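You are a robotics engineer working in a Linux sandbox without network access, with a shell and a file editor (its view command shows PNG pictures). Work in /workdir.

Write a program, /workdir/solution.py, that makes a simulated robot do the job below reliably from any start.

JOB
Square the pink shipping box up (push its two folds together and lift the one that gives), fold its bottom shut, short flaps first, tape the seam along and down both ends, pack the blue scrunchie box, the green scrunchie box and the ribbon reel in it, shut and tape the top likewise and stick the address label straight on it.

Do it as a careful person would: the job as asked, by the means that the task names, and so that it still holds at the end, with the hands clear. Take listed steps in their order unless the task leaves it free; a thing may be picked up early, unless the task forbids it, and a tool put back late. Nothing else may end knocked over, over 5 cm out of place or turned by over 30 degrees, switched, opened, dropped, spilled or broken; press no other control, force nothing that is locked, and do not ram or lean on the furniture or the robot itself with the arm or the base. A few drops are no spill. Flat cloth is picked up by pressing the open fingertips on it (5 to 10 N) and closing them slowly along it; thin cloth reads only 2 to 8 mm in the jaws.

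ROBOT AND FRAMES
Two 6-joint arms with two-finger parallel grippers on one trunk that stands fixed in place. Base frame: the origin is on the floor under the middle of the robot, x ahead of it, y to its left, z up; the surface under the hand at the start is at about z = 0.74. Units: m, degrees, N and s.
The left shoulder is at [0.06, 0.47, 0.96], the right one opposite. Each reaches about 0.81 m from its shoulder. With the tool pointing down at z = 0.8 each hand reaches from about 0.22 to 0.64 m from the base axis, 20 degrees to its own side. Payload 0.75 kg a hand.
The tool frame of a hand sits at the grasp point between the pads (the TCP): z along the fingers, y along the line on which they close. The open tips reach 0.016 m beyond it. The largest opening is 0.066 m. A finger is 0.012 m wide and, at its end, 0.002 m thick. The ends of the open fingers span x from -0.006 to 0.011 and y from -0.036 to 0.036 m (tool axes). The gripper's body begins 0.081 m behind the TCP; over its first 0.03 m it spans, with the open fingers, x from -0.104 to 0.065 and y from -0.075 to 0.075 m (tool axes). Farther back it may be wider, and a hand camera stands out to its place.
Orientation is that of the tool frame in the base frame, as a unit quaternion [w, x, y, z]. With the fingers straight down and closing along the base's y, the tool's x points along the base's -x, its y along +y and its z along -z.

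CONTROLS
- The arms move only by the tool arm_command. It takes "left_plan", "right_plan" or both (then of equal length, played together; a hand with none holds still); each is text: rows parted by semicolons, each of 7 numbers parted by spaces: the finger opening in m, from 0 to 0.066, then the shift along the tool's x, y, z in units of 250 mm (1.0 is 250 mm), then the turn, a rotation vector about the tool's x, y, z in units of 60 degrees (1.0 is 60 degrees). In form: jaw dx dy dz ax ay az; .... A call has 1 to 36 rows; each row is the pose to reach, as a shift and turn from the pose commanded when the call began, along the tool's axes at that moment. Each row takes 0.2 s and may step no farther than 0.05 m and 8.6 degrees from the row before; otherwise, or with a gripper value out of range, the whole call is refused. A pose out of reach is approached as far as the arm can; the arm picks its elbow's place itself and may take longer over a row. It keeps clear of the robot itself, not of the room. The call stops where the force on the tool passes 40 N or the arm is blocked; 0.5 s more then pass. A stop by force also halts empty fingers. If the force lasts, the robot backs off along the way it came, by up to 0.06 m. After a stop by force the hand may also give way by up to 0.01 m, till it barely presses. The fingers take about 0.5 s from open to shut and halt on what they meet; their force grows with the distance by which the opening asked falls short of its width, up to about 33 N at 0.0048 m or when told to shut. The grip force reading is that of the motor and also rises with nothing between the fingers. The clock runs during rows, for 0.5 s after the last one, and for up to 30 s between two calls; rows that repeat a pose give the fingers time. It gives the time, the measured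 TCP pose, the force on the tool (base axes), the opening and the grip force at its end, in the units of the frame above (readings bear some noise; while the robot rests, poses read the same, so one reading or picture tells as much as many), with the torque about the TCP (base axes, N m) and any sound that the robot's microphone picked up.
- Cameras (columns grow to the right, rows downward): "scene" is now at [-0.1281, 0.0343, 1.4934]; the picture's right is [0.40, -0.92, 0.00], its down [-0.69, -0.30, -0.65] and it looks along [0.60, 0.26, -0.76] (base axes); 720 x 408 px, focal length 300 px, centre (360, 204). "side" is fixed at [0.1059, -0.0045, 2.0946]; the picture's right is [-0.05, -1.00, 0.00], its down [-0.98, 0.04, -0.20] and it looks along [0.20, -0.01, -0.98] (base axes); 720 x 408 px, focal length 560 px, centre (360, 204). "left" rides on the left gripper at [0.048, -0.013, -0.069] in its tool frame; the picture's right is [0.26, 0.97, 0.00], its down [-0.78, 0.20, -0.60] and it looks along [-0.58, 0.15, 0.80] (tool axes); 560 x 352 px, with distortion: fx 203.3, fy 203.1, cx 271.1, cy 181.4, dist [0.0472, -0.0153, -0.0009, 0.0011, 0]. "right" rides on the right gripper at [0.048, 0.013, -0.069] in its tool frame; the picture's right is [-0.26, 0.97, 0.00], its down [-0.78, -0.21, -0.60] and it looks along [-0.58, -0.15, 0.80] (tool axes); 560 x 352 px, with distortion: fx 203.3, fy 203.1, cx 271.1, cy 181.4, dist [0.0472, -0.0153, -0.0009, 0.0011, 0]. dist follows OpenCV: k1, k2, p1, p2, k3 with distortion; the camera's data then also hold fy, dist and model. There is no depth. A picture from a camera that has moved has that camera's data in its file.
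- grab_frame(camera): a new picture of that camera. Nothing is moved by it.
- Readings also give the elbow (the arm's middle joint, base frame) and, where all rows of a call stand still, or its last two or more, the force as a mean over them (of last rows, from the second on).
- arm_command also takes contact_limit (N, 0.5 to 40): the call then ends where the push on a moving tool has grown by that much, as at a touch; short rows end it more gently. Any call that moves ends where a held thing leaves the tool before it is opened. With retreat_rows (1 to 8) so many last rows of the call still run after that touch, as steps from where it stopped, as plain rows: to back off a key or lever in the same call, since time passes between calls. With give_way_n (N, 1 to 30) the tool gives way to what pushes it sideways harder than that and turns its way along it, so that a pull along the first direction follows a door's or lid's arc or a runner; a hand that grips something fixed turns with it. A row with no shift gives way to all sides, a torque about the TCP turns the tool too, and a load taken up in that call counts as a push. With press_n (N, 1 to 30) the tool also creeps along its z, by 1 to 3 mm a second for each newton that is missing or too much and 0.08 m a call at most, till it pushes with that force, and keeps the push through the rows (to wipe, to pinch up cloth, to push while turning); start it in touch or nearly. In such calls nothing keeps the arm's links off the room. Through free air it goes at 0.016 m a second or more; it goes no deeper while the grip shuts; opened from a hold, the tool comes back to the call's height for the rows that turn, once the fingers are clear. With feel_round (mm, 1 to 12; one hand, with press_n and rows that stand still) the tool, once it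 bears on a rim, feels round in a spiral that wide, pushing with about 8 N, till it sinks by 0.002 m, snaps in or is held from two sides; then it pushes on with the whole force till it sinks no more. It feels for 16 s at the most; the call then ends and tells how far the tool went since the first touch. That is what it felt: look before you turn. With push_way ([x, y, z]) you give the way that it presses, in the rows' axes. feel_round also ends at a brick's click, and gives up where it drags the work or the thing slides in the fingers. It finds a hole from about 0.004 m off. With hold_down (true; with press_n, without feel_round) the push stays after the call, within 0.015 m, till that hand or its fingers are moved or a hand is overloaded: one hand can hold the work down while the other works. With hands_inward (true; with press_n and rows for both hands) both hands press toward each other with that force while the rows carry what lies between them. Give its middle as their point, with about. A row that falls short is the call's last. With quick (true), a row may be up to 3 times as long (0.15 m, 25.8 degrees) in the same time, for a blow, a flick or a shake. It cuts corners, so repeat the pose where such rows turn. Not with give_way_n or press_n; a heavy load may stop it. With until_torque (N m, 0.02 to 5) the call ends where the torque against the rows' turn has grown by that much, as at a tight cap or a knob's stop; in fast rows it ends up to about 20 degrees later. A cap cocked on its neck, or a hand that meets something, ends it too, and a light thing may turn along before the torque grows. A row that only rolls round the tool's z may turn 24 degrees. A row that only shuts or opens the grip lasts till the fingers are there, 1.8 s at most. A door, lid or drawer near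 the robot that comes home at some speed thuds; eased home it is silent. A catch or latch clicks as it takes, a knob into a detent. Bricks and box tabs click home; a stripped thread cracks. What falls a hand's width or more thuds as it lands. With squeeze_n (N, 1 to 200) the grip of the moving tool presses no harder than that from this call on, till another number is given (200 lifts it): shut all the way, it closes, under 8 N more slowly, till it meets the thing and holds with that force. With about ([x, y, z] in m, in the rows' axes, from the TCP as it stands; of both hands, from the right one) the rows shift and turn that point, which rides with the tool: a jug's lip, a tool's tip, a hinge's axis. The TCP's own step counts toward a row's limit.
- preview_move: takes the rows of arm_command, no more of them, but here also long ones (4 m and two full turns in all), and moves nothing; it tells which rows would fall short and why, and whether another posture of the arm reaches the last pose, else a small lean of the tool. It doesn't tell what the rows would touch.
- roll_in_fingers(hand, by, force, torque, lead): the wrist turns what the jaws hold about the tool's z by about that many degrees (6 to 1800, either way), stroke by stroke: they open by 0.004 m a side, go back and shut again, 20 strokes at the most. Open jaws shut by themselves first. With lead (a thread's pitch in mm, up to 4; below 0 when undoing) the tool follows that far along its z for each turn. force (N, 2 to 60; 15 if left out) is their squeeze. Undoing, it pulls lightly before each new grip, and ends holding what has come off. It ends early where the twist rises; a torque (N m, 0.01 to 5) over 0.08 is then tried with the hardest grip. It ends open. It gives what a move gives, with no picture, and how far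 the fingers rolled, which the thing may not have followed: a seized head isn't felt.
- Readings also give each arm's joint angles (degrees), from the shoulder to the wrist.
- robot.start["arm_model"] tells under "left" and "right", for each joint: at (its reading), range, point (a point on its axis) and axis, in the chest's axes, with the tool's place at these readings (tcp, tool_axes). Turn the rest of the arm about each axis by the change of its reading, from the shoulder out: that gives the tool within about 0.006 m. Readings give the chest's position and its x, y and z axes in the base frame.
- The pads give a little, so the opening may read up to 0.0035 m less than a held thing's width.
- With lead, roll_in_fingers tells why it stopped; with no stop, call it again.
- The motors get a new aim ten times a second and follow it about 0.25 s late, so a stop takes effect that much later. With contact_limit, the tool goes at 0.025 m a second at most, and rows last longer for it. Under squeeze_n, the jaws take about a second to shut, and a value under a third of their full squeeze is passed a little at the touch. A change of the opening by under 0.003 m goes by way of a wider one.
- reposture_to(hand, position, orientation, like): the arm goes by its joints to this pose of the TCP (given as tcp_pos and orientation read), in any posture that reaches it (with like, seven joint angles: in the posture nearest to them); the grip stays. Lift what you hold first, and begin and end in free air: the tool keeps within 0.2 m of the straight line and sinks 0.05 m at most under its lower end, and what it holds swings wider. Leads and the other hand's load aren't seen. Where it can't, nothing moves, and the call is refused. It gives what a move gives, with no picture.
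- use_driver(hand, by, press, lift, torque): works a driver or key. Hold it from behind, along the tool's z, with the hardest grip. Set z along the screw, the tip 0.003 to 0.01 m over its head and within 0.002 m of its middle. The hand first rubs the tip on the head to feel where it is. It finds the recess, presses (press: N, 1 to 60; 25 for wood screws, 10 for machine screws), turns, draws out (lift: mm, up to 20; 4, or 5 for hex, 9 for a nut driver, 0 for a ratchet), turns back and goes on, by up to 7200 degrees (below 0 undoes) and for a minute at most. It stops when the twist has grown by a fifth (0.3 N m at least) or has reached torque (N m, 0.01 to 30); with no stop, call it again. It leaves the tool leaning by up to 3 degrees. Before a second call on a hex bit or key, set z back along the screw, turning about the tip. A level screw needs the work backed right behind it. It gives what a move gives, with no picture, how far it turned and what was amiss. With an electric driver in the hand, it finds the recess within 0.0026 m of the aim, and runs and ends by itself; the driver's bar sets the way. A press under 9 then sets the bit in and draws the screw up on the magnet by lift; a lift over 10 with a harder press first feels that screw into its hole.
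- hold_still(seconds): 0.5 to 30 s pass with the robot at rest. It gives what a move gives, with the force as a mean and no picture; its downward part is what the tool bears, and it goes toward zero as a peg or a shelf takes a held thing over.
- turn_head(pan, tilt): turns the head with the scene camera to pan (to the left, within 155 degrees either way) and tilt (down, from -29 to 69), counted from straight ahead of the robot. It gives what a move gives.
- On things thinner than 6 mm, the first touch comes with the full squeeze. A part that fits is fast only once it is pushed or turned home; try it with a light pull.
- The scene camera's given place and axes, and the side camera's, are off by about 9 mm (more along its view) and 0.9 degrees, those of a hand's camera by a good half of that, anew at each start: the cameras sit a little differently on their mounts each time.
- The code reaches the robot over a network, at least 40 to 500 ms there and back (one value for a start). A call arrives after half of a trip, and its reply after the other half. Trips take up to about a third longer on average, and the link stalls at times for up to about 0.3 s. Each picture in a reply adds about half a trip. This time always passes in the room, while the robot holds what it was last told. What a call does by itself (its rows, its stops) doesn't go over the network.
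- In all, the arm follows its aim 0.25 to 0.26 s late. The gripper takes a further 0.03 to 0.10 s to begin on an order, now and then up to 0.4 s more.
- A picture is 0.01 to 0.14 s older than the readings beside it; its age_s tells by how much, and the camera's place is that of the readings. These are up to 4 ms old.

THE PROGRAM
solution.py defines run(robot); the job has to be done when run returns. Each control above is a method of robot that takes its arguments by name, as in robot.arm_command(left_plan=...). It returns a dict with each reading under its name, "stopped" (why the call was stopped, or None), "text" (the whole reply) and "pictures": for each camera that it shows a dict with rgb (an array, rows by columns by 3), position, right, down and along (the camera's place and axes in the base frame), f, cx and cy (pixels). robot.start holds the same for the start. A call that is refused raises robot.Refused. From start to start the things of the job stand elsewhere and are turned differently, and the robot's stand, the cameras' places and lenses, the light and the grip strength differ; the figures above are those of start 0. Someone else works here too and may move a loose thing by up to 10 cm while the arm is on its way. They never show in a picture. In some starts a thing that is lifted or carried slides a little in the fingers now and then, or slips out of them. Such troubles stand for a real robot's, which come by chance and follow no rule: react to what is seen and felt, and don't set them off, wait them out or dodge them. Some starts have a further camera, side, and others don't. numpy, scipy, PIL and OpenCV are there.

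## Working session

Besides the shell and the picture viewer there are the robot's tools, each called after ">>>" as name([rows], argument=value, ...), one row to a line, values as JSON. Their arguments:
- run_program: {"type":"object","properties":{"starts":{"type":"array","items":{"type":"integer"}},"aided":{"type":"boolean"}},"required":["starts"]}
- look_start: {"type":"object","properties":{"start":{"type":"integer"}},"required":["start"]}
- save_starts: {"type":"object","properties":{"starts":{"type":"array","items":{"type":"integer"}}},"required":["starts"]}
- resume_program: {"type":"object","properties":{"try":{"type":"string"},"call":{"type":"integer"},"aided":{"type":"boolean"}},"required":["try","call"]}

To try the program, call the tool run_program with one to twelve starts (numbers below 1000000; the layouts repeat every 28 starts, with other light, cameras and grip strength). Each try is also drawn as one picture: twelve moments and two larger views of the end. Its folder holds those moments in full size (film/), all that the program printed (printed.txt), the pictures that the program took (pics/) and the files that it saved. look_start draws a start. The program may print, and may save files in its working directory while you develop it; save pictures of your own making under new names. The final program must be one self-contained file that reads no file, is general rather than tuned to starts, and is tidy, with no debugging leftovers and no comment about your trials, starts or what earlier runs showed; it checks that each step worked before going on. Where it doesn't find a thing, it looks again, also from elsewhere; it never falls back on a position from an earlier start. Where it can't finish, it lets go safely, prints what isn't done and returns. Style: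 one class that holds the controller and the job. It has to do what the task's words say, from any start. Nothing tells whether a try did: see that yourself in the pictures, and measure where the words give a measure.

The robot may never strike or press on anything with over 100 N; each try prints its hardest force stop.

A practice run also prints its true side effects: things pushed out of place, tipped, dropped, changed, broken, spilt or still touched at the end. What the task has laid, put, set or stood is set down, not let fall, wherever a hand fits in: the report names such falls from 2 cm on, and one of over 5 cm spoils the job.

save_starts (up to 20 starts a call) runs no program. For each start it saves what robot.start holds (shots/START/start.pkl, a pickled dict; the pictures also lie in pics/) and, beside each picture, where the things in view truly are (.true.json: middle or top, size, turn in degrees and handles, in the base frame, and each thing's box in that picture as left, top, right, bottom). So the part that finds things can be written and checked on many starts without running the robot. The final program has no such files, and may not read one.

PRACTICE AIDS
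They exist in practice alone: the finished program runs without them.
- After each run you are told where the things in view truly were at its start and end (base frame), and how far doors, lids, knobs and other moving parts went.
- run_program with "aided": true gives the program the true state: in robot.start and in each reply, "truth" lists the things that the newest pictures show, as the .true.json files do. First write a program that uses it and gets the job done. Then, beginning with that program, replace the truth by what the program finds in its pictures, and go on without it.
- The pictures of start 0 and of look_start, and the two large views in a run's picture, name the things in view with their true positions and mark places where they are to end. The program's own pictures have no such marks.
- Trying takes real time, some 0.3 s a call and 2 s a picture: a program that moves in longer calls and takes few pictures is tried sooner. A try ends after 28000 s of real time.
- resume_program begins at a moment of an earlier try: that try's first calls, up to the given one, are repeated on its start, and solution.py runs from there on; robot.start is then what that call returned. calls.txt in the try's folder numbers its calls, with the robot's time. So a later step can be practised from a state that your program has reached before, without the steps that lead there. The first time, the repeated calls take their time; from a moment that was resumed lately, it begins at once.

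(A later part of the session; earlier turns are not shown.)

>>> run_program(starts=[198,208,211,212,221,223,235,241,245,246,247,250], aided=true)

```text
start 198: the program ran to its end; ended at 889 s after 364 calls; force stops 0; side effects: none; picture: runs/089_start198/film.png
truly, at the start (base frame, m): pink shipping box middle [0.406, -0.26, 0.742], turned -112.0 degrees; scrunchie box middle [0.311, 0.069, 0.757], turned 95.0 degrees; pink shipping box inside top [0.367, -0.244, 0.818], turned -112.0 degrees; scrunchie box middle [0.482, -0.093, 0.757], turned 5.0 degrees; ribbon reel middle [0.419, 0.077, 0.753], turned 59.0 degrees; address label middle [0.508, 0.072, 0.816], turned -115.0 degrees; pink shipping box left wall middle [0.417, -0.232, 0.748], turned to 2.0 degrees (shut 90.0, open 0.0); pink shipping box left top flap middle [0.493, -0.263, 0.748], turned to 0.0 degrees (shut 90.0, open 0.0); pink shipping box front top flap middle [0.486, -0.292, 0.742], turned to 0.0 degrees (shut 90.0, open 0.0); pink shipping box back wall middle [0.349, -0.399, 0.751], turned to 178.0 degrees (shut 90.0, open 0.0); pink shipping box back top flap middle [0.429, -0.431, 0.751], turned to 0.0 degrees (shut 90.0, open 0.0); pink shipping box left bottom flap middle [0.341, -0.201, 0.748], turned to 0.0 degrees (shut 90.0, open 0.0); pink shipping box front bottom flap middle [0.326, -0.227, 0.742], turned to 0.0 degrees (shut 90.0, open 0.0); pink shipping box back bottom flap middle [0.269, -0.366, 0.751], turned to 0.0 degrees (shut 90.0, open 0.0); label feeder middle [0.556, 0.05, 0.777], turned -115.0 degrees; red tape gun middle [0.426, -0.597, 0.769], turned 11.0 degrees
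truly, at the end (base frame, m): pink shipping box middle [0.425, -0.18, 0.79], turned -63.0 degrees; scrunchie box middle [0.39, -0.25, 0.764], turned -151.0 degrees; pink shipping box inside top [0.357, -0.214, 0.748], turned -63.0 degrees; scrunchie box middle [0.352, -0.179, 0.764], turned -156.0 degrees; ribbon reel middle [0.382, -0.199, 0.794], turned 145.0 degrees; address label middle [0.332, -0.226, 0.84], turned -153.0 degrees; pink shipping box right top flap middle [0.388, -0.276, 0.834], turned to 89.9 degrees (shut 90.0, open 0.0); pink shipping box back top flap middle [0.323, -0.233, 0.838], turned to 90.2 degrees (shut 90.0, open 0.0); pink shipping box back wall middle [0.289, -0.25, 0.79], turned to 90.6 degrees (shut 90.0, open 0.0); pink shipping box right wall middle [0.405, -0.31, 0.79], turned to 89.4 degrees (shut 90.0, open 0.0); pink shipping box front top flap middle [0.391, -0.197, 0.838], turned to 90.2 degrees (shut 90.0, open 0.0); yellow rag middle [0.544, 0.458, 0.863], its own corners [[0.454, 0.53, 0.863], [0.472, 0.373, 0.863], [0.628, 0.388, 0.866], [0.611, 0.544, 0.863]], 100% lying open; pink shipping box left top flap middle [0.326, -0.154, 0.834], turned to 89.9 degrees (shut 90.0, open 0.0); pink shipping box back bottom flap middle [0.323, -0.233, 0.742], turned to 90.0 degrees (shut 90.0, open 0.0); red tape gun middle [0.431, -0.594, 0.769], turned 13.0 degrees; pink shipping box left wall middle [0.309, -0.12, 0.79], turned to 89.4 degrees (shut 90.0, open 0.0)
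truly, parts that move: pink shipping box left wall turns from 90 (shut) to 0 (open) degrees: 2 at the start, 2 to 135 on the way, 89.4 at the end; pink shipping box left top flap turns from 90 (shut) to 0 (open) degrees: 0 at the start, -0.2 to 125.8 on the way, 89.9 at the end; pink shipping box front top flap turns from 90 (shut) to 0 (open) degrees: 0 at the start, 0 to 90.3 on the way, 90.2 at the end; pink shipping box back wall turns from 90 (shut) to 0 (open) degrees: 178 at the start, 45 to 178 on the way, 90.6 at the end; pink shipping box back top flap turns from 90 (shut) to 0 (open) degrees: 0 at the start, -2.8 to 90.3 on the way, 90.2 at the end; pink shipping box left bottom flap turns from 90 (shut) to 0 (open) degrees: 0 at the start, -0.7 to 131.2 on the way, 89.7 at the end; pink shipping box front bottom flap turns from 90 (shut) to 0 (open) degrees: 0 at the start, -0.6 to 90.3 on the way, 90 at the end; pink shipping box back bottom flap turns from 90 (shut) to 0 (open) degrees: 0 at the start, -8.8 to 90.3 on the way, 90 at the end
Try 1: an arm does not get where it is sent.

start 208: the program ran to its end; ended at 868 s after 327 calls; force stops 0; side effects: none; picture: runs/089_start208/film.png
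truly, at the start (base frame, m): pink shipping box middle [0.367, -0.193, 0.742], turned -90.0 degrees; scrunchie box middle [0.247, 0.112, 0.757], turned -87.0 degrees; pink shipping box inside top [0.325, -0.193, 0.818], turned -90.0 degrees; scrunchie box middle [0.331, 0.188, 0.757], turned 89.0 degrees; ribbon reel middle [0.528, -0.097, 0.753], turned 179.0 degrees; address label middle [0.53, 0.082, 0.816], turned -90.0 degrees; pink shipping box left top flap middle [0.449, -0.163, 0.748], turned to 0.0 degrees (shut 90.0, open 0.0); pink shipping box left wall middle [0.367, -0.163, 0.748], turned to 2.0 degrees (shut 90.0, open 0.0); pink shipping box front top flap middle [0.453, -0.193, 0.742], turned to 0.0 degrees (shut 90.0, open 0.0); pink shipping box back top flap middle [0.453, -0.343, 0.751], turned to 0.0 degrees (shut 90.0, open 0.0); pink shipping box back wall middle [0.367, -0.343, 0.751], turned to 178.0 degrees (shut 90.0, open 0.0); pink shipping box left bottom flap middle [0.285, -0.163, 0.748], turned to 0.0 degrees (shut 90.0, open 0.0); pink shipping box front bottom flap middle [0.281, -0.193, 0.742], turned to 0.0 degrees (shut 90.0, open 0.0); pink shipping box back bottom flap middle [0.281, -0.343, 0.751], turned to 0.0 degrees (shut 90.0, open 0.0); shipping box leaflet middle [0.716, -0.238, 0.873], turned -90.0 degrees; label feeder middle [0.583, 0.082, 0.777], turned -90.0 degrees
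truly, at the end (base frame, m): pink shipping box middle [0.431, -0.179, 0.79], turned -63.0 degrees; scrunchie box middle [0.393, -0.247, 0.764], turned 25.0 degrees; pink shipping box inside top [0.363, -0.214, 0.748], turned -63.0 degrees; scrunchie box middle [0.362, -0.178, 0.764], turned -157.0 degrees; ribbon reel middle [0.387, -0.204, 0.794], turned -35.0 degrees; address label middle [0.334, -0.23, 0.84], turned -154.0 degrees; pink shipping box back top flap middle [0.33, -0.236, 0.838], turned to 90.2 degrees (shut 90.0, open 0.0); pink shipping box right top flap middle [0.394, -0.278, 0.834], turned to 89.9 degrees (shut 90.0, open 0.0); pink shipping box back wall middle [0.296, -0.253, 0.79], turned to 91.9 degrees (shut 90.0, open 0.0); yellow rag middle [0.493, 0.508, 0.863], its own corners [[0.404, 0.58, 0.863], [0.422, 0.423, 0.863], [0.578, 0.438, 0.866], [0.561, 0.594, 0.863]], 100% lying open; pink shipping box right wall middle [0.412, -0.311, 0.79], turned to 88.1 degrees (shut 90.0, open 0.0); pink shipping box front top flap middle [0.397, -0.196, 0.838], turned to 90.2 degrees (shut 90.0, open 0.0); pink shipping box left top flap middle [0.334, -0.154, 0.834], turned to 89.9 degrees (shut 90.0, open 0.0); red tape gun middle [0.399, -0.572, 0.769], turned 11.0 degrees; pink shipping box back bottom flap middle [0.33, -0.236, 0.742], turned to 90.0 degrees (shut 90.0, open 0.0); pink shipping box left wall middle [0.315, -0.121, 0.79], turned to 88.1 degrees (shut 90.0, open 0.0)
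truly, parts that move: pink shipping box left top flap turns from 90 (shut) to 0 (open) degrees: 0 at the start, -0.4 to 128 on the way, 89.9 at the end; pink shipping box left wall turns from 90 (shut) to 0 (open) degrees: 2 at the start, 2 to 135 on the way, 88.1 at the end; pink shipping box front top flap turns from 90 (shut) to 0 (open) degrees: 0 at the start, -0.1 to 90.3 on the way, 90.2 at the end; pink shipping box back top flap turns from 90 (shut) to 0 (open) degrees: 0 at the start, -1.8 to 90.3 on the way, 90.2 at the end; pink shipping box back wall turns from 90 (shut) to 0 (open) degrees: 178 at the start, 45 to 178 on the way, 91.9 at the end; pink shipping box left bottom flap turns from 90 (shut) to 0 (open) degrees: 0 at the start, -0.5 to 137.3 on the way, 89.7 at the end; pink shipping box front bottom flap turns from 90 (shut) to 0 (open) degrees: 0 at the start, -1.3 to 90.3 on the way, 90 at the end; pink shipping box back bottom flap turns from 90 (shut) to 0 (open) degrees: 0 at the start, -10.4 to 90.3 on the way, 90 at the end

start 211: the program ran to its end; ended at 1019 s after 405 calls; force stops 0; side effects: none; picture: runs/089_start211/film.png
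truly, at the start (base frame, m): pink shipping box middle [0.486, -0.214, 0.742], turned -89.0 degrees; scrunchie box middle [0.42, 0.028, 0.757], turned -144.0 degrees; pink shipping box inside top [0.444, -0.215, 0.818], turned -89.0 degrees; scrunchie box middle [0.37, 0.162, 0.757], turned 27.0 degrees; ribbon reel middle [0.556, -0.024, 0.753], turned -27.0 degrees; address label middle [0.53, 0.12, 0.816], turned -78.0 degrees; pink shipping box back wall middle [0.489, -0.364, 0.751], turned to 178.0 degrees (shut 90.0, open 0.0); pink shipping box back bottom flap middle [0.403, -0.366, 0.751], turned to 0.0 degrees (shut 90.0, open 0.0); pink shipping box back top flap middle [0.575, -0.363, 0.751], turned to 0.0 degrees (shut 90.0, open 0.0); red tape gun middle [0.469, -0.538, 0.769], turned 8.0 degrees; pink shipping box front bottom flap middle [0.4, -0.216, 0.742], turned to 0.0 degrees (shut 90.0, open 0.0); pink shipping box left wall middle [0.486, -0.184, 0.748], turned to 2.0 degrees (shut 90.0, open 0.0); pink shipping box front top flap middle [0.573, -0.213, 0.742], turned to 0.0 degrees (shut 90.0, open 0.0); pink shipping box left bottom flap middle [0.404, -0.186, 0.748], turned to 0.0 degrees (shut 90.0, open 0.0); pink shipping box left top flap middle [0.568, -0.183, 0.748], turned to 0.0 degrees (shut 90.0, open 0.0); label feeder middle [0.582, 0.13, 0.777], turned -78.0 degrees
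truly, at the end (base frame, m): pink shipping box middle [0.421, -0.174, 0.79], turned -65.0 degrees; scrunchie box middle [0.38, -0.252, 0.764], turned -162.0 degrees; pink shipping box inside top [0.351, -0.206, 0.748], turned -65.0 degrees; scrunchie box middle [0.346, -0.179, 0.764], turned 25.0 degrees; ribbon reel middle [0.384, -0.206, 0.794], turned -126.0 degrees; address label middle [0.324, -0.224, 0.84], turned -153.0 degrees; pink shipping box right top flap middle [0.381, -0.271, 0.834], turned to 89.9 degrees (shut 90.0, open 0.0); pink shipping box back top flap middle [0.318, -0.227, 0.838], turned to 90.1 degrees (shut 90.0, open 0.0); pink shipping box right wall middle [0.398, -0.305, 0.79], turned to 88.2 degrees (shut 90.0, open 0.0); pink shipping box back wall middle [0.284, -0.243, 0.79], turned to 91.8 degrees (shut 90.0, open 0.0); pink shipping box front top flap middle [0.386, -0.19, 0.838], turned to 90.2 degrees (shut 90.0, open 0.0); pink shipping box left top flap middle [0.324, -0.146, 0.834], turned to 89.9 degrees (shut 90.0, open 0.0); pink shipping box back bottom flap middle [0.318, -0.227, 0.742], turned to 90.0 degrees (shut 90.0, open 0.0); red tape gun middle [0.472, -0.537, 0.769], turned 10.0 degrees; pink shipping box left wall middle [0.307, -0.112, 0.79], turned to 88.2 degrees (shut 90.0, open 0.0); yellow rag middle [0.593, 0.508, 0.863], its own corners [[0.504, 0.58, 0.863], [0.522, 0.423, 0.863], [0.678, 0.438, 0.866], [0.661, 0.594, 0.863]], 100% lying open
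truly, parts that move: pink shipping box back wall turns from 90 (shut) to 0 (open) degrees: 178 at the start, 45 to 178 on the way, 91.8 at the end; pink shipping box back bottom flap turns from 90 (shut) to 0 (open) degrees: 0 at the start, -11.5 to 90.3 on the way, 90 at the end; pink shipping box back top flap turns from 90 (shut) to 0 (open) degrees: 0 at the start, -2.2 to 90.3 on the way, 90.1 at the end; pink shipping box front bottom flap turns from 90 (shut) to 0 (open) degrees: 0 at the start, -0.4 to 90.3 on the way, 90 at the end; pink shipping box left wall turns from 90 (shut) to 0 (open) degrees: 2 at the start, 2 to 135 on the way, 88.2 at the end; pink shipping box front top flap turns from 90 (shut) to 0 (open) degrees: 0 at the start, -0.4 to 90.3 on the way, 90.2 at the end; pink shipping box left bottom flap turns from 90 (shut) to 0 (open) degrees: 0 at the start, -0.2 to 139.4 on the way, 89.7 at the end; pink shipping box left top flap turns from 90 (shut) to 0 (open) degrees: 0 at the start, -0.5 to 128.8 on the way, 89.9 at the end
Try 1: the label does not come off its feeder.
Try 2: the label does not come off its feeder.

start 212: the program ran to its end; ended at 912 s after 332 calls; force stops 0; side effects: none; picture: runs/089_start212/film.png
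truly, at the start (base frame, m): scrunchie box middle [0.358, 0.086, 0.757], turned -165.0 degrees; pink shipping box inside top [0.343, -0.297, 0.818], turned -82.0 degrees; scrunchie box middle [0.452, -0.058, 0.757], turned -103.0 degrees; ribbon reel middle [0.303, -0.107, 0.753], turned 104.0 degrees; address label middle [0.545, 0.022, 0.816], turned -71.0 degrees; yellow rag middle [0.544, 0.458, 0.863], its own corners [[0.454, 0.53, 0.863], [0.472, 0.373, 0.863], [0.628, 0.388, 0.866], [0.611, 0.544, 0.863]], 100% lying open; pink shipping box back wall middle [0.406, -0.439, 0.751], turned to 178.0 degrees (shut 90.0, open 0.0); top chest drawer middle [0.594, 0.7, 0.691], slid to 0.0 (shut 0.0, open 0.343); pink shipping box back bottom flap middle [0.321, -0.452, 0.751], turned to 0.0 degrees (shut 90.0, open 0.0); pink shipping box back top flap middle [0.492, -0.427, 0.751], turned to 0.0 degrees (shut 90.0, open 0.0); kettle switch middle [0.574, 0.912, 0.898], turned to 0.0 degrees (shut 0.0, open 14.0); red tape gun middle [0.473, -0.603, 0.769], turned 17.0 degrees; pink shipping box front bottom flap middle [0.3, -0.303, 0.742], turned to 0.0 degrees (shut 90.0, open 0.0); pink shipping box left wall middle [0.381, -0.261, 0.748], turned to 2.0 degrees (shut 90.0, open 0.0); pink shipping box left bottom flap middle [0.299, -0.273, 0.748], turned to 0.0 degrees (shut 90.0, open 0.0); pink shipping box front top flap middle [0.471, -0.279, 0.742], turned to 0.0 degrees (shut 90.0, open 0.0)
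truly, at the end (base frame, m): pink shipping box middle [0.428, -0.17, 0.79], turned -66.0 degrees; scrunchie box middle [0.393, -0.236, 0.764], turned -155.0 degrees; pink shipping box inside top [0.358, -0.202, 0.748], turned -66.0 degrees; scrunchie box middle [0.359, -0.164, 0.764], turned 22.0 degrees; ribbon reel middle [0.384, -0.191, 0.794], turned -152.0 degrees; address label middle [0.331, -0.215, 0.84], turned -155.0 degrees; pink shipping box right top flap middle [0.386, -0.264, 0.834], turned to 89.9 degrees (shut 90.0, open 0.0); pink shipping box back top flap middle [0.323, -0.217, 0.838], turned to 90.2 degrees (shut 90.0, open 0.0); pink shipping box right wall middle [0.402, -0.299, 0.79], turned to 89.9 degrees (shut 90.0, open 0.0); pink shipping box back wall middle [0.288, -0.233, 0.79], turned to 90.1 degrees (shut 90.0, open 0.0); pink shipping box front top flap middle [0.393, -0.186, 0.838], turned to 90.2 degrees (shut 90.0, open 0.0); yellow rag middle [0.544, 0.458, 0.863], its own corners [[0.454, 0.53, 0.863], [0.472, 0.373, 0.863], [0.628, 0.388, 0.866], [0.611, 0.544, 0.863]], 100% lying open; pink shipping box left top flap middle [0.33, -0.139, 0.834], turned to 89.9 degrees (shut 90.0, open 0.0); pink shipping box back bottom flap middle [0.323, -0.217, 0.742], turned to 90.0 degrees (shut 90.0, open 0.0); red tape gun middle [0.477, -0.601, 0.769], turned 17.0 degrees; pink shipping box front bottom flap middle [0.393, -0.186, 0.742], turned to 90.0 degrees (shut 90.0, open 0.0)
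truly, parts that move: pink shipping box back wall turns from 90 (shut) to 0 (open) degrees: 178 at the start, 45 to 178 on the way, 90.1 at the end; top chest drawer slides from 0 (shut) to 343 (open) mm: 0 at the start, 0 to 0 on the way, 0 at the end; pink shipping box back bottom flap turns from 90 (shut) to 0 (open) degrees: 0 at the start, -10.2 to 90.3 on the way, 90 at the end; pink shipping box back top flap turns from 90 (shut) to 0 (open) degrees: 0 at the start, -1.2 to 90.3 on the way, 90.2 at the end; kettle switch turns from 0 (shut) to 14 (open) degrees: 0 at the start, 0 to 0 on the way, 0 at the end; pink shipping box front bottom flap turns from 90 (shut) to 0 (open) degrees: 0 at the start, -0.8 to 90.3 on the way, 90 at the end; pink shipping box left wall turns from 90 (shut) to 0 (open) degrees: 2 at the start, 2 to 135 on the way, 89.9 at the end; pink shipping box left bottom flap turns from 90 (shut) to 0 (open) degrees: 0 at the start, -0.5 to 131.7 on the way, 89.7 at the end
Try 1: the fingers missed the blue box.

start 221: the program ran to its end; ended at 809 s after 311 calls; force stops 0; side effects: none; picture: runs/089_start221/film.png
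truly, at the start (base frame, m): pink shipping box middle [0.451, -0.167, 0.742], turned -81.0 degrees; scrunchie box middle [0.283, 0.133, 0.757], turned 127.0 degrees; pink shipping box inside top [0.41, -0.173, 0.818], turned -81.0 degrees; scrunchie box middle [0.425, 0.105, 0.757], turned -77.0 degrees; ribbon reel middle [0.289, -0.02, 0.753], turned -6.0 degrees; address label middle [0.543, 0.122, 0.816], turned -57.0 degrees; pink shipping box left bottom flap middle [0.365, -0.15, 0.748], turned to 0.0 degrees (shut 90.0, open 0.0); pink shipping box front bottom flap middle [0.366, -0.18, 0.742], turned to 0.0 degrees (shut 90.0, open 0.0); label feeder middle [0.588, 0.15, 0.777], turned -57.0 degrees; pink shipping box back bottom flap middle [0.389, -0.328, 0.751], turned to 0.0 degrees (shut 90.0, open 0.0); pink shipping box left wall middle [0.447, -0.137, 0.748], turned to 2.0 degrees (shut 90.0, open 0.0); pink shipping box back wall middle [0.474, -0.315, 0.751], turned to 178.0 degrees (shut 90.0, open 0.0); pink shipping box left top flap middle [0.528, -0.124, 0.748], turned to 0.0 degrees (shut 90.0, open 0.0); pink shipping box front top flap middle [0.537, -0.154, 0.742], turned to 0.0 degrees (shut 90.0, open 0.0); pink shipping box back top flap middle [0.56, -0.302, 0.751], turned to 0.0 degrees (shut 90.0, open 0.0); red tape gun middle [0.408, -0.514, 0.769], turned 13.0 degrees
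truly, at the end (base frame, m): pink shipping box middle [0.412, -0.166, 0.79], turned -67.0 degrees; scrunchie box middle [0.372, -0.23, 0.764], turned -157.0 degrees; pink shipping box inside top [0.342, -0.197, 0.748], turned -67.0 degrees; scrunchie box middle [0.343, -0.157, 0.764], turned 22.0 degrees; ribbon reel middle [0.366, -0.185, 0.794], turned 98.0 degrees; address label middle [0.315, -0.207, 0.84], turned -157.0 degrees; pink shipping box right top flap middle [0.369, -0.26, 0.834], turned to 90.0 degrees (shut 90.0, open 0.0); pink shipping box back top flap middle [0.306, -0.212, 0.838], turned to 90.3 degrees (shut 90.0, open 0.0); pink shipping box right wall middle [0.384, -0.295, 0.79], turned to 89.9 degrees (shut 90.0, open 0.0); pink shipping box back wall middle [0.271, -0.227, 0.79], turned to 90.1 degrees (shut 90.0, open 0.0); pink shipping box front top flap middle [0.377, -0.181, 0.838], turned to 90.2 degrees (shut 90.0, open 0.0); red tape gun middle [0.407, -0.514, 0.769], turned 15.0 degrees; yellow rag middle [0.494, 0.558, 0.863], its own corners [[0.404, 0.63, 0.863], [0.422, 0.473, 0.863], [0.578, 0.488, 0.866], [0.561, 0.644, 0.863]], 100% lying open; pink shipping box left top flap middle [0.314, -0.134, 0.834], turned to 90.0 degrees (shut 90.0, open 0.0); pink shipping box back bottom flap middle [0.306, -0.212, 0.742], turned to 90.0 degrees (shut 90.0, open 0.0); pink shipping box front bottom flap middle [0.377, -0.181, 0.742], turned to 90.0 degrees (shut 90.0, open 0.0)
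truly, parts that move: pink shipping box left bottom flap turns from 90 (shut) to 0 (open) degrees: 0 at the start, -0.2 to 138.2 on the way, 89.7 at the end; pink shipping box front bottom flap turns from 90 (shut) to 0 (open) degrees: 0 at the start, -0.5 to 90.3 on the way, 90 at the end; pink shipping box back bottom flap turns from 90 (shut) to 0 (open) degrees: 0 at the start, -11 to 90.3 on the way, 90 at the end; pink shipping box left wall turns from 90 (shut) to 0 (open) degrees: 2 at the start, 2 to 135 on the way, 89.9 at the end; pink shipping box back wall turns from 90 (shut) to 0 (open) degrees: 178 at the start, 45 to 178 on the way, 90.1 at the end; pink shipping box left top flap turns from 90 (shut) to 0 (open) degrees: 0 at the start, -0.6 to 126.1 on the way, 90 at the end; pink shipping box front top flap turns from 90 (shut) to 0 (open) degrees: 0 at the start, -0.3 to 90.3 on the way, 90.2 at the end; pink shipping box back top flap turns from 90 (shut) to 0 (open) degrees: 0 at the start, -0.9 to 90.3 on the way, 90.3 at the end

start 223: the program ran to its end; ended at 896 s after 375 calls; force stops 0; side effects: none; picture: runs/089_start223/film.png
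truly, at the start (base frame, m): pink shipping box middle [0.448, -0.246, 0.742], turned -94.0 degrees; scrunchie box middle [0.343, 0.133, 0.757], turned -89.0 degrees; pink shipping box inside top [0.406, -0.243, 0.818], turned -94.0 degrees; scrunchie box middle [0.441, -0.047, 0.757], turned 168.0 degrees; ribbon reel middle [0.466, 0.077, 0.753], turned 93.0 degrees; address label middle [0.58, 0.032, 0.816], turned -90.0 degrees; pink shipping box left bottom flap middle [0.367, -0.21, 0.748], turned to 0.0 degrees (shut 90.0, open 0.0); pink shipping box front bottom flap middle [0.362, -0.24, 0.742], turned to 0.0 degrees (shut 90.0, open 0.0); pink shipping box left wall middle [0.45, -0.215, 0.748], turned to 2.0 degrees (shut 90.0, open 0.0); pink shipping box back bottom flap middle [0.352, -0.39, 0.751], turned to 0.0 degrees (shut 90.0, open 0.0); pink shipping box back wall middle [0.438, -0.395, 0.751], turned to 178.0 degrees (shut 90.0, open 0.0); pink shipping box left top flap middle [0.532, -0.221, 0.748], turned to 0.0 degrees (shut 90.0, open 0.0); pink shipping box front top flap middle [0.534, -0.251, 0.742], turned to 0.0 degrees (shut 90.0, open 0.0); pink shipping box back top flap middle [0.524, -0.401, 0.751], turned to 0.0 degrees (shut 90.0, open 0.0); label feeder middle [0.633, 0.032, 0.777], turned -90.0 degrees; red tape gun middle [0.441, -0.619, 0.769], turned 10.0 degrees
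truly, at the end (base frame, m): pink shipping box middle [0.428, -0.163, 0.79], turned -61.0 degrees; scrunchie box middle [0.396, -0.23, 0.764], turned 30.0 degrees; pink shipping box inside top [0.361, -0.2, 0.748], turned -61.0 degrees; scrunchie box middle [0.354, -0.175, 0.763], turned -151.0 degrees; ribbon reel middle [0.387, -0.187, 0.794], turned -158.0 degrees; address label middle [0.271, 0.371, 1.047], turned 1.0 degrees; pink shipping box right top flap middle [0.394, -0.26, 0.834], turned to 89.9 degrees (shut 90.0, open 0.0); pink shipping box back top flap middle [0.327, -0.219, 0.838], turned to 90.2 degrees (shut 90.0, open 0.0); pink shipping box back wall middle [0.294, -0.238, 0.79], turned to 90.3 degrees (shut 90.0, open 0.0); pink shipping box right wall middle [0.413, -0.294, 0.79], turned to 89.7 degrees (shut 90.0, open 0.0); pink shipping box front top flap middle [0.395, -0.181, 0.838], turned to 90.2 degrees (shut 90.0, open 0.0); yellow rag middle [0.544, 0.458, 0.863], its own corners [[0.454, 0.53, 0.863], [0.472, 0.373, 0.863], [0.628, 0.388, 0.866], [0.611, 0.544, 0.863]], 100% lying open; pink shipping box left top flap middle [0.328, -0.14, 0.834], turned to 89.9 degrees (shut 90.0, open 0.0); pink shipping box back bottom flap middle [0.327, -0.219, 0.742], turned to 90.0 degrees (shut 90.0, open 0.0); pink shipping box left wall middle [0.309, -0.107, 0.79], turned to 89.7 degrees (shut 90.0, open 0.0); red tape gun middle [0.447, -0.622, 0.769], turned 11.0 degrees
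truly, parts that move: pink shipping box left bottom flap turns from 90 (shut) to 0 (open) degrees: 0 at the start, -1.2 to 141.5 on the way, 89.7 at the end; pink shipping box front bottom flap turns from 90 (shut) to 0 (open) degrees: 0 at the start, -1 to 90.3 on the way, 90 at the end; pink shipping box left wall turns from 90 (shut) to 0 (open) degrees: 2 at the start, 2 to 135 on the way, 89.7 at the end; pink shipping box back bottom flap turns from 90 (shut) to 0 (open) degrees: 0 at the start, -5.5 to 90.3 on the way, 90 at the end; pink shipping box back wall turns from 90 (shut) to 0 (open) degrees: 178 at the start, 45 to 178 on the way, 90.3 at the end; pink shipping box left top flap turns from 90 (shut) to 0 (open) degrees: 0 at the start, -1.1 to 126 on the way, 89.9 at the end; pink shipping box front top flap turns from 90 (shut) to 0 (open) degrees: 0 at the start, -0.6 to 90.3 on the way, 90.2 at the end; pink shipping box back top flap turns from 90 (shut) to 0 (open) degrees: 0 at the start, -2 to 90.3 on the way, 90.2 at the end
Try 1: the label does not come off its feeder.
Try 2: the label is not seen to sit straight on the box.

start 235: the program ran to its end; ended at 891 s after 343 calls; force stops 0; side effects: none; picture: runs/089_start235/film.png
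truly, at the start (base frame, m): pink shipping box middle [0.421, -0.162, 0.742], turned -90.0 degrees; scrunchie box middle [0.285, 0.004, 0.757], turned -149.0 degrees; pink shipping box inside top [0.379, -0.162, 0.818], turned -90.0 degrees; scrunchie box middle [0.295, 0.177, 0.757], turned -127.0 degrees; ribbon reel middle [0.416, 0.067, 0.753], turned 90.0 degrees; address label middle [0.555, 0.15, 0.816], turned -98.0 degrees; pink shipping box left bottom flap middle [0.338, -0.132, 0.748], turned to 0.0 degrees (shut 90.0, open 0.0); pink shipping box front bottom flap middle [0.334, -0.162, 0.742], turned to 0.0 degrees (shut 90.0, open 0.0); pink shipping box left wall middle [0.421, -0.132, 0.748], turned to 2.0 degrees (shut 90.0, open 0.0); pink shipping box back bottom flap middle [0.334, -0.312, 0.751], turned to 0.0 degrees (shut 90.0, open 0.0); pink shipping box left top flap middle [0.503, -0.132, 0.748], turned to 0.0 degrees (shut 90.0, open 0.0); pink shipping box back wall middle [0.421, -0.312, 0.751], turned to 178.0 degrees (shut 90.0, open 0.0); pink shipping box front top flap middle [0.507, -0.162, 0.742], turned to 0.0 degrees (shut 90.0, open 0.0); pink shipping box back top flap middle [0.507, -0.312, 0.751], turned to 0.0 degrees (shut 90.0, open 0.0); label feeder middle [0.608, 0.142, 0.777], turned -98.0 degrees; shipping box leaflet middle [0.697, -0.204, 0.873], turned -86.0 degrees
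truly, at the end (base frame, m): pink shipping box middle [0.418, -0.152, 0.79], turned -67.0 degrees; scrunchie box middle [0.379, -0.222, 0.764], turned 23.0 degrees; pink shipping box inside top [0.348, -0.182, 0.748], turned -67.0 degrees; scrunchie box middle [0.35, -0.153, 0.764], turned 23.0 degrees; ribbon reel middle [0.376, -0.175, 0.794], turned 153.0 degrees; address label middle [0.319, -0.196, 0.84], turned -156.0 degrees; pink shipping box right top flap middle [0.375, -0.247, 0.834], turned to 90.0 degrees (shut 90.0, open 0.0); pink shipping box back top flap middle [0.314, -0.201, 0.838], turned to 90.3 degrees (shut 90.0, open 0.0); pink shipping box right wall middle [0.391, -0.282, 0.79], turned to 88.7 degrees (shut 90.0, open 0.0); pink shipping box back wall middle [0.279, -0.216, 0.79], turned to 91.3 degrees (shut 90.0, open 0.0); red tape gun middle [0.364, -0.497, 0.769], turned 15.0 degrees; pink shipping box front top flap middle [0.383, -0.167, 0.838], turned to 90.3 degrees (shut 90.0, open 0.0); yellow rag middle [0.493, 0.558, 0.863], its own corners [[0.404, 0.63, 0.863], [0.422, 0.473, 0.863], [0.578, 0.488, 0.866], [0.561, 0.644, 0.863]], 100% lying open; pink shipping box left top flap middle [0.322, -0.12, 0.834], turned to 90.0 degrees (shut 90.0, open 0.0); pink shipping box back bottom flap middle [0.314, -0.201, 0.742], turned to 90.0 degrees (shut 90.0, open 0.0); pink shipping box front bottom flap middle [0.383, -0.167, 0.742], turned to 90.0 degrees (shut 90.0, open 0.0)
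truly, parts that move: pink shipping box left bottom flap turns from 90 (shut) to 0 (open) degrees: 0 at the start, -1 to 133.6 on the way, 89.7 at the end; pink shipping box front bottom flap turns from 90 (shut) to 0 (open) degrees: 0 at the start, -0.2 to 90.3 on the way, 90 at the end; pink shipping box left wall turns from 90 (shut) to 0 (open) degrees: 2 at the start, 2 to 135 on the way, 88.7 at the end; pink shipping box back bottom flap turns from 90 (shut) to 0 (open) degrees: 0 at the start, -11.5 to 90.3 on the way, 90 at the end; pink shipping box left top flap turns from 90 (shut) to 0 (open) degrees: 0 at the start, -0.6 to 127.9 on the way, 90 at the end; pink shipping box back wall turns from 90 (shut) to 0 (open) degrees: 178 at the start, 45 to 178 on the way, 91.3 at the end; pink shipping box front top flap turns from 90 (shut) to 0 (open) degrees: 0 at the start, -0.9 to 90.3 on the way, 90.3 at the end; pink shipping box back top flap turns from 90 (shut) to 0 (open) degrees: 0 at the start, -2.3 to 90.3 on the way, 90.3 at the end
Try 1: the flat box's fold does not give.

start 241: the program ran to its end; ended at 839 s after 327 calls; force stops 0; side effects: none; picture: runs/089_start241/film.png
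truly, at the start (base frame, m): scrunchie box middle [0.312, -0.004, 0.757], turned -23.0 degrees; pink shipping box inside top [0.382, -0.185, 0.818], turned -93.0 degrees; scrunchie box middle [0.398, 0.157, 0.757], turned -98.0 degrees; ribbon reel middle [0.431, 0.001, 0.753], turned 152.0 degrees; address label middle [0.554, 0.082, 0.816], turned -82.0 degrees; pink shipping box left bottom flap middle [0.343, -0.153, 0.748], turned to 0.0 degrees (shut 90.0, open 0.0); pink shipping box left wall middle [0.426, -0.157, 0.748], turned to 2.0 degrees (shut 90.0, open 0.0); pink shipping box front bottom flap middle [0.338, -0.183, 0.742], turned to 0.0 degrees (shut 90.0, open 0.0); pink shipping box left top flap middle [0.508, -0.161, 0.748], turned to 0.0 degrees (shut 90.0, open 0.0); pink shipping box back bottom flap middle [0.33, -0.332, 0.751], turned to 0.0 degrees (shut 90.0, open 0.0); pink shipping box back wall middle [0.416, -0.337, 0.751], turned to 178.0 degrees (shut 90.0, open 0.0); pink shipping box front top flap middle [0.51, -0.192, 0.742], turned to 0.0 degrees (shut 90.0, open 0.0); pink shipping box back top flap middle [0.502, -0.341, 0.751], turned to 0.0 degrees (shut 90.0, open 0.0); shipping box leaflet middle [0.704, -0.219, 0.873], turned -86.0 degrees; red tape gun middle [0.387, -0.526, 0.769], turned 17.0 degrees; label feeder middle [0.607, 0.089, 0.777], turned -82.0 degrees
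truly, at the end (base frame, m): pink shipping box middle [0.423, -0.167, 0.79], turned -64.0 degrees; scrunchie box middle [0.388, -0.23, 0.764], turned -154.0 degrees; pink shipping box inside top [0.353, -0.2, 0.748], turned -64.0 degrees; scrunchie box middle [0.361, -0.166, 0.764], turned 25.0 degrees; ribbon reel middle [0.377, -0.189, 0.794], turned 160.0 degrees; address label middle [0.325, -0.212, 0.84], turned -155.0 degrees; pink shipping box right top flap middle [0.383, -0.261, 0.834], turned to 89.9 degrees (shut 90.0, open 0.0); pink shipping box back top flap middle [0.318, -0.215, 0.838], turned to 90.3 degrees (shut 90.0, open 0.0); pink shipping box right wall middle [0.399, -0.296, 0.79], turned to 90.7 degrees (shut 90.0, open 0.0); pink shipping box back wall middle [0.283, -0.232, 0.79], turned to 89.3 degrees (shut 90.0, open 0.0); yellow rag middle [0.494, 0.508, 0.863], its own corners [[0.404, 0.58, 0.863], [0.422, 0.423, 0.863], [0.578, 0.438, 0.866], [0.561, 0.594, 0.863]], 100% lying open; pink shipping box front top flap middle [0.388, -0.184, 0.838], turned to 90.2 degrees (shut 90.0, open 0.0); red tape gun middle [0.393, -0.528, 0.769], turned 17.0 degrees; pink shipping box left top flap middle [0.323, -0.138, 0.834], turned to 89.9 degrees (shut 90.0, open 0.0); pink shipping box back bottom flap middle [0.318, -0.215, 0.742], turned to 90.0 degrees (shut 90.0, open 0.0); pink shipping box left wall middle [0.307, -0.103, 0.79], turned to 90.7 degrees (shut 90.0, open 0.0)
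truly, parts that move: pink shipping box left bottom flap turns from 90 (shut) to 0 (open) degrees: 0 at the start, 0 to 136.8 on the way, 89.7 at the end; pink shipping box left wall turns from 90 (shut) to 0 (open) degrees: 2 at the start, 2 to 135 on the way, 90.7 at the end; pink shipping box front bottom flap turns from 90 (shut) to 0 (open) degrees: 0 at the start, -0.7 to 90.3 on the way, 90 at the end; pink shipping box left top flap turns from 90 (shut) to 0 (open) degrees: 0 at the start, -0.6 to 127 on the way, 89.9 at the end; pink shipping box back bottom flap turns from 90 (shut) to 0 (open) degrees: 0 at the start, -10.9 to 90.3 on the way, 90 at the end; pink shipping box back wall turns from 90 (shut) to 0 (open) degrees: 178 at the start, 45 to 178 on the way, 89.3 at the end; pink shipping box front top flap turns from 90 (shut) to 0 (open) degrees: 0 at the start, 0 to 90.3 on the way, 90.2 at the end; pink shipping box back top flap turns from 90 (shut) to 0 (open) degrees: 0 at the start, -1.7 to 90.3 on the way, 90.3 at the end

start 245: the program ran to its end; ended at 869 s after 311 calls; force stops 0; side effects: none; picture: runs/089_start245/film.png
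truly, at the start (base frame, m): pink shipping box middle [0.42, -0.095, 0.742], turned -95.0 degrees; scrunchie box middle [0.372, 0.221, 0.757], turned -132.0 degrees; pink shipping box inside top [0.378, -0.092, 0.818], turned -95.0 degrees; scrunchie box middle [0.276, 0.091, 0.757], turned 98.0 degrees; ribbon reel middle [0.464, 0.075, 0.753], turned 130.0 degrees; address label middle [0.54, 0.195, 0.816], turned -95.0 degrees; label feeder middle [0.593, 0.19, 0.777], turned -95.0 degrees; pink shipping box left bottom flap middle [0.34, -0.058, 0.748], turned to 0.0 degrees (shut 90.0, open 0.0); pink shipping box left wall middle [0.422, -0.065, 0.748], turned to 2.0 degrees (shut 90.0, open 0.0); pink shipping box front bottom flap middle [0.334, -0.088, 0.742], turned to 0.0 degrees (shut 90.0, open 0.0); pink shipping box back bottom flap middle [0.321, -0.237, 0.751], turned to 0.0 degrees (shut 90.0, open 0.0); pink shipping box left top flap middle [0.505, -0.073, 0.748], turned to 0.0 degrees (shut 90.0, open 0.0); pink shipping box back wall middle [0.407, -0.245, 0.751], turned to 178.0 degrees (shut 90.0, open 0.0); pink shipping box front top flap middle [0.506, -0.103, 0.742], turned to 0.0 degrees (shut 90.0, open 0.0); pink shipping box back top flap middle [0.493, -0.252, 0.751], turned to 0.0 degrees (shut 90.0, open 0.0); desk lamp switch middle [0.723, 0.433, 0.882], slid to -0.0 (shut 0.0, open 0.002)
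truly, at the end (base frame, m): pink shipping box middle [0.421, -0.172, 0.79], turned -66.0 degrees; scrunchie box middle [0.381, -0.24, 0.764], turned -154.0 degrees; pink shipping box inside top [0.351, -0.203, 0.748], turned -66.0 degrees; scrunchie box middle [0.355, -0.167, 0.764], turned -157.0 degrees; ribbon reel middle [0.38, -0.193, 0.794], turned 156.0 degrees; address label middle [0.323, -0.218, 0.84], turned -155.0 degrees; pink shipping box right top flap middle [0.379, -0.267, 0.834], turned to 89.9 degrees (shut 90.0, open 0.0); pink shipping box back top flap middle [0.317, -0.222, 0.838], turned to 90.1 degrees (shut 90.0, open 0.0); pink shipping box right wall middle [0.395, -0.302, 0.79], turned to 88.6 degrees (shut 90.0, open 0.0); red tape gun middle [0.368, -0.427, 0.769], turned 4.0 degrees; pink shipping box back wall middle [0.282, -0.237, 0.79], turned to 91.4 degrees (shut 90.0, open 0.0); pink shipping box front top flap middle [0.387, -0.187, 0.838], turned to 90.2 degrees (shut 90.0, open 0.0); pink shipping box left top flap middle [0.325, -0.141, 0.834], turned to 89.9 degrees (shut 90.0, open 0.0); pink shipping box back bottom flap middle [0.317, -0.222, 0.742], turned to 90.0 degrees (shut 90.0, open 0.0); yellow rag middle [0.494, 0.608, 0.863], its own corners [[0.404, 0.68, 0.863], [0.422, 0.523, 0.863], [0.578, 0.538, 0.866], [0.561, 0.694, 0.863]], 100% lying open; small gear middle [0.317, -0.672, 0.762], turned -90.0 degrees
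truly, parts that move: pink shipping box left bottom flap turns from 90 (shut) to 0 (open) degrees: 0 at the start, -0.3 to 136.5 on the way, 89.7 at the end; pink shipping box left wall turns from 90 (shut) to 0 (open) degrees: 2 at the start, 2 to 135 on the way, 88.6 at the end; pink shipping box front bottom flap turns from 90 (shut) to 0 (open) degrees: 0 at the start, -0.5 to 90.3 on the way, 90 at the end; pink shipping box back bottom flap turns from 90 (shut) to 0 (open) degrees: 0 at the start, -9 to 90.3 on the way, 90 at the end; pink shipping box left top flap turns from 90 (shut) to 0 (open) degrees: 0 at the start, -0.4 to 126.2 on the way, 89.9 at the end; pink shipping box back wall turns from 90 (shut) to 0 (open) degrees: 178 at the start, 45 to 178 on the way, 91.4 at the end; pink shipping box front top flap turns from 90 (shut) to 0 (open) degrees: 0 at the start, -0.3 to 90.3 on the way, 90.2 at the end; pink shipping box back top flap turns from 90 (shut) to 0 (open) degrees: 0 at the start, -1.5 to 90.3 on the way, 90.1 at the end

start 246: the program ran to its end; ended at 762 s after 312 calls; force stops 0; side effects: none; picture: runs/089_start246/film.png
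truly, at the start (base frame, m): pink shipping box middle [0.388, -0.084, 0.742], turned -72.0 degrees; scrunchie box middle [0.436, 0.257, 0.757], turned -49.0 degrees; pink shipping box inside top [0.348, -0.097, 0.818], turned -72.0 degrees; scrunchie box middle [0.39, 0.129, 0.757], turned -168.0 degrees; ribbon reel middle [0.523, 0.092, 0.753], turned -25.0 degrees; address label middle [0.523, 0.225, 0.816], turned -96.0 degrees; label feeder middle [0.576, 0.22, 0.777], turned -96.0 degrees; pink shipping box left bottom flap middle [0.3, -0.081, 0.748], turned to 0.0 degrees (shut 90.0, open 0.0); pink shipping box front bottom flap middle [0.305, -0.111, 0.742], turned to 0.0 degrees (shut 90.0, open 0.0); pink shipping box left wall middle [0.378, -0.056, 0.748], turned to 2.0 degrees (shut 90.0, open 0.0); pink shipping box back bottom flap middle [0.352, -0.254, 0.751], turned to 0.0 degrees (shut 90.0, open 0.0); pink shipping box back wall middle [0.434, -0.227, 0.751], turned to 178.0 degrees (shut 90.0, open 0.0); pink shipping box left top flap middle [0.457, -0.03, 0.748], turned to 0.0 degrees (shut 90.0, open 0.0); pink shipping box front top flap middle [0.47, -0.057, 0.742], turned to 0.0 degrees (shut 90.0, open 0.0); pink shipping box back top flap middle [0.516, -0.2, 0.751], turned to 0.0 degrees (shut 90.0, open 0.0); red tape gun middle [0.391, -0.426, 0.769], turned 11.0 degrees
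truly, at the end (base frame, m): pink shipping box middle [0.421, -0.168, 0.79], turned -63.0 degrees; scrunchie box middle [0.392, -0.238, 0.764], turned 24.0 degrees; pink shipping box inside top [0.353, -0.203, 0.748], turned -63.0 degrees; scrunchie box middle [0.357, -0.17, 0.764], turned 25.0 degrees; ribbon reel middle [0.378, -0.192, 0.794], turned 1.0 degrees; address label middle [0.328, -0.217, 0.84], turned -154.0 degrees; pink shipping box back top flap middle [0.32, -0.223, 0.838], turned to 90.3 degrees (shut 90.0, open 0.0); pink shipping box back wall middle [0.286, -0.241, 0.79], turned to 91.5 degrees (shut 90.0, open 0.0); pink shipping box right wall middle [0.401, -0.3, 0.79], turned to 88.5 degrees (shut 90.0, open 0.0); red tape gun middle [0.392, -0.424, 0.769], turned 12.0 degrees; pink shipping box front top flap middle [0.387, -0.186, 0.838], turned to 90.2 degrees (shut 90.0, open 0.0); pink shipping box left top flap middle [0.323, -0.143, 0.834], turned to 90.0 degrees (shut 90.0, open 0.0); pink shipping box back bottom flap middle [0.32, -0.223, 0.742], turned to 90.0 degrees (shut 90.0, open 0.0); yellow rag middle [0.494, 0.608, 0.863], its own corners [[0.404, 0.68, 0.863], [0.422, 0.523, 0.863], [0.578, 0.538, 0.866], [0.561, 0.694, 0.863]], 100% lying open; small gear middle [0.317, -0.672, 0.762], turned -90.0 degrees; pink shipping box left wall middle [0.305, -0.109, 0.79], turned to 88.5 degrees (shut 90.0, open 0.0)
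truly, parts that move: pink shipping box left bottom flap turns from 90 (shut) to 0 (open) degrees: 0 at the start, 0 to 134.3 on the way, 89.7 at the end; pink shipping box front bottom flap turns from 90 (shut) to 0 (open) degrees: 0 at the start, -0.4 to 90.3 on the way, 90 at the end; pink shipping box left wall turns from 90 (shut) to 0 (open) degrees: 2 at the start, 2 to 135 on the way, 88.5 at the end; pink shipping box back bottom flap turns from 90 (shut) to 0 (open) degrees: 0 at the start, -11.8 to 90.3 on the way, 90 at the end; pink shipping box back wall turns from 90 (shut) to 0 (open) degrees: 178 at the start, 45 to 178 on the way, 91.5 at the end; pink shipping box left top flap turns from 90 (shut) to 0 (open) degrees: 0 at the start, -0.7 to 124.9 on the way, 90 at the end; pink shipping box front top flap turns from 90 (shut) to 0 (open) degrees: 0 at the start, -0.1 to 90.3 on the way, 90.2 at the end; pink shipping box back top flap turns from 90 (shut) to 0 (open) degrees: 0 at the start, -2.1 to 90.3 on the way, 90.3 at the end

start 247: the program ran to its end; ended at 825 s after 311 calls; force stops 0; side effects: none; picture: runs/089_start247/film.png
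truly, at the start (base frame, m): pink shipping box middle [0.405, -0.154, 0.742], turned -73.0 degrees; scrunchie box middle [0.303, 0.136, 0.757], turned 20.0 degrees; pink shipping box inside top [0.365, -0.167, 0.818], turned -73.0 degrees; scrunchie box middle [0.431, 0.075, 0.757], turned -85.0 degrees; ribbon reel middle [0.473, 0.233, 0.753], turned 172.0 degrees; address label middle [0.535, 0.054, 0.816], turned -89.0 degrees; pink shipping box left wall middle [0.396, -0.125, 0.748], turned to 2.0 degrees (shut 90.0, open 0.0); pink shipping box left bottom flap middle [0.317, -0.15, 0.748], turned to 0.0 degrees (shut 90.0, open 0.0); pink shipping box front bottom flap middle [0.323, -0.18, 0.742], turned to 0.0 degrees (shut 90.0, open 0.0); pink shipping box left top flap middle [0.475, -0.101, 0.748], turned to 0.0 degrees (shut 90.0, open 0.0); pink shipping box back wall middle [0.449, -0.297, 0.751], turned to 178.0 degrees (shut 90.0, open 0.0); pink shipping box front top flap middle [0.488, -0.129, 0.742], turned to 0.0 degrees (shut 90.0, open 0.0); pink shipping box back bottom flap middle [0.367, -0.323, 0.751], turned to 0.0 degrees (shut 90.0, open 0.0); pink shipping box back top flap middle [0.532, -0.272, 0.751], turned to 0.0 degrees (shut 90.0, open 0.0); label feeder middle [0.588, 0.055, 0.777], turned -89.0 degrees; red tape gun middle [0.462, -0.501, 0.769], turned 14.0 degrees
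truly, at the end (base frame, m): pink shipping box middle [0.422, -0.166, 0.79], turned -67.0 degrees; scrunchie box middle [0.381, -0.232, 0.764], turned -156.0 degrees; pink shipping box inside top [0.351, -0.196, 0.748], turned -67.0 degrees; scrunchie box middle [0.359, -0.164, 0.764], turned -157.0 degrees; ribbon reel middle [0.38, -0.188, 0.794], turned 174.0 degrees; address label middle [0.323, -0.207, 0.84], turned -158.0 degrees; pink shipping box right top flap middle [0.377, -0.261, 0.834], turned to 89.9 degrees (shut 90.0, open 0.0); pink shipping box back top flap middle [0.316, -0.213, 0.838], turned to 90.2 degrees (shut 90.0, open 0.0); pink shipping box right wall middle [0.392, -0.296, 0.79], turned to 88.8 degrees (shut 90.0, open 0.0); pink shipping box back wall middle [0.281, -0.228, 0.79], turned to 91.2 degrees (shut 90.0, open 0.0); pink shipping box front top flap middle [0.386, -0.181, 0.838], turned to 90.2 degrees (shut 90.0, open 0.0); pink shipping box left top flap middle [0.325, -0.133, 0.834], turned to 89.9 degrees (shut 90.0, open 0.0); red tape gun middle [0.465, -0.5, 0.769], turned 14.0 degrees; yellow rag middle [0.544, 0.558, 0.863], its own corners [[0.454, 0.63, 0.863], [0.472, 0.473, 0.863], [0.628, 0.488, 0.866], [0.611, 0.644, 0.863]], 100% lying open; pink shipping box back bottom flap middle [0.316, -0.213, 0.742], turned to 90.0 degrees (shut 90.0, open 0.0); pink shipping box front bottom flap middle [0.386, -0.181, 0.742], turned to 90.0 degrees (shut 90.0, open 0.0)
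truly, parts that move: pink shipping box left wall turns from 90 (shut) to 0 (open) degrees: 2 at the start, 2 to 135 on the way, 88.8 at the end; pink shipping box left bottom flap turns from 90 (shut) to 0 (open) degrees: 0 at the start, -0.1 to 139.2 on the way, 89.7 at the end; pink shipping box front bottom flap turns from 90 (shut) to 0 (open) degrees: 0 at the start, -0.4 to 90.3 on the way, 90 at the end; pink shipping box left top flap turns from 90 (shut) to 0 (open) degrees: 0 at the start, -0.5 to 131.9 on the way, 89.9 at the end; pink shipping box back wall turns from 90 (shut) to 0 (open) degrees: 178 at the start, 45 to 178 on the way, 91.2 at the end; pink shipping box front top flap turns from 90 (shut) to 0 (open) degrees: 0 at the start, 0 to 90.3 on the way, 90.2 at the end; pink shipping box back bottom flap turns from 90 (shut) to 0 (open) degrees: 0 at the start, -11.1 to 90.3 on the way, 90 at the end; pink shipping box back top flap turns from 90 (shut) to 0 (open) degrees: 0 at the start, -0.8 to 90.3 on the way, 90.2 at the end

start 250: the program ran to its end; ended at 883 s after 323 calls; force stops 0; side effects: none; picture: runs/089_start250/film.png
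truly, at the start (base frame, m): pink shipping box middle [0.379, -0.137, 0.742], turned -64.0 degrees; scrunchie box middle [0.405, 0.109, 0.757], turned -150.0 degrees; pink shipping box inside top [0.341, -0.155, 0.818], turned -64.0 degrees; scrunchie box middle [0.551, -0.059, 0.757], turned -102.0 degrees; ribbon reel middle [0.528, 0.148, 0.753], turned 0.0 degrees; address label middle [0.585, 0.193, 0.816], turned -83.0 degrees; label feeder middle [0.638, 0.199, 0.777], turned -83.0 degrees; pink shipping box left bottom flap middle [0.292, -0.146, 0.748], turned to 0.0 degrees (shut 90.0, open 0.0); pink shipping box left top flap middle [0.44, -0.074, 0.748], turned to 0.0 degrees (shut 90.0, open 0.0); pink shipping box front bottom flap middle [0.301, -0.175, 0.742], turned to 0.0 degrees (shut 90.0, open 0.0); pink shipping box left wall middle [0.366, -0.11, 0.748], turned to 2.0 degrees (shut 90.0, open 0.0); pink shipping box front top flap middle [0.457, -0.099, 0.742], turned to 0.0 degrees (shut 90.0, open 0.0); pink shipping box back bottom flap middle [0.367, -0.309, 0.751], turned to 0.0 degrees (shut 90.0, open 0.0); pink shipping box back wall middle [0.444, -0.272, 0.751], turned to 178.0 degrees (shut 90.0, open 0.0); pink shipping box back top flap middle [0.522, -0.234, 0.751], turned to 0.0 degrees (shut 90.0, open 0.0); yellow rag middle [0.544, 0.558, 0.863], its own corners [[0.454, 0.63, 0.863], [0.472, 0.473, 0.863], [0.628, 0.488, 0.866], [0.611, 0.644, 0.863]], 100% lying open
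truly, at the end (base frame, m): pink shipping box middle [0.431, -0.173, 0.79], turned -63.0 degrees; scrunchie box middle [0.396, -0.24, 0.764], turned 30.0 degrees; pink shipping box inside top [0.363, -0.208, 0.748], turned -63.0 degrees; scrunchie box middle [0.364, -0.172, 0.764], turned 26.0 degrees; address label middle [0.335, -0.223, 0.84], turned -154.0 degrees; pink shipping box back top flap middle [0.33, -0.228, 0.838], turned to 90.2 degrees (shut 90.0, open 0.0); pink shipping box right top flap middle [0.394, -0.271, 0.834], turned to 89.9 degrees (shut 90.0, open 0.0); pink shipping box back wall middle [0.296, -0.246, 0.79], turned to 91.3 degrees (shut 90.0, open 0.0); pink shipping box right wall middle [0.412, -0.304, 0.79], turned to 88.7 degrees (shut 90.0, open 0.0); pink shipping box front top flap middle [0.397, -0.19, 0.838], turned to 90.2 degrees (shut 90.0, open 0.0); pink shipping box left top flap middle [0.333, -0.148, 0.834], turned to 89.9 degrees (shut 90.0, open 0.0); red tape gun middle [0.426, -0.505, 0.769], turned 16.0 degrees; pink shipping box back bottom flap middle [0.33, -0.228, 0.742], turned to 90.0 degrees (shut 90.0, open 0.0); yellow rag middle [0.544, 0.558, 0.863], its own corners [[0.454, 0.63, 0.863], [0.472, 0.473, 0.863], [0.628, 0.488, 0.866], [0.611, 0.644, 0.863]], 100% lying open; pink shipping box left wall middle [0.314, -0.114, 0.79], turned to 88.7 degrees (shut 90.0, open 0.0); pink shipping box front bottom flap middle [0.397, -0.19, 0.742], turned to 90.0 degrees (shut 90.0, open 0.0)
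truly, parts that move: pink shipping box left bottom flap turns from 90 (shut) to 0 (open) degrees: 0 at the start, -0.4 to 133.6 on the way, 89.7 at the end; pink shipping box left top flap turns from 90 (shut) to 0 (open) degrees: 0 at the start, -0.6 to 127.5 on the way, 89.9 at the end; pink shipping box front bottom flap turns from 90 (shut) to 0 (open) degrees: 0 at the start, -0.7 to 90.3 on the way, 90 at the end; pink shipping box left wall turns from 90 (shut) to 0 (open) degrees: 2 at the start, 2 to 135 on the way, 88.7 at the end; pink shipping box front top flap turns from 90 (shut) to 0 (open) degrees: 0 at the start, -1.2 to 90.3 on the way, 90.2 at the end; pink shipping box back bottom flap turns from 90 (shut) to 0 (open) degrees: 0 at the start, -10.6 to 90.3 on the way, 90 at the end; pink shipping box back wall turns from 90 (shut) to 0 (open) degrees: 178 at the start, 45 to 178 on the way, 91.3 at the end; pink shipping box back top flap turns from 90 (shut) to 0 (open) degrees: 0 at the start, -1.5 to 90.3 on the way, 90.2 at the end
```

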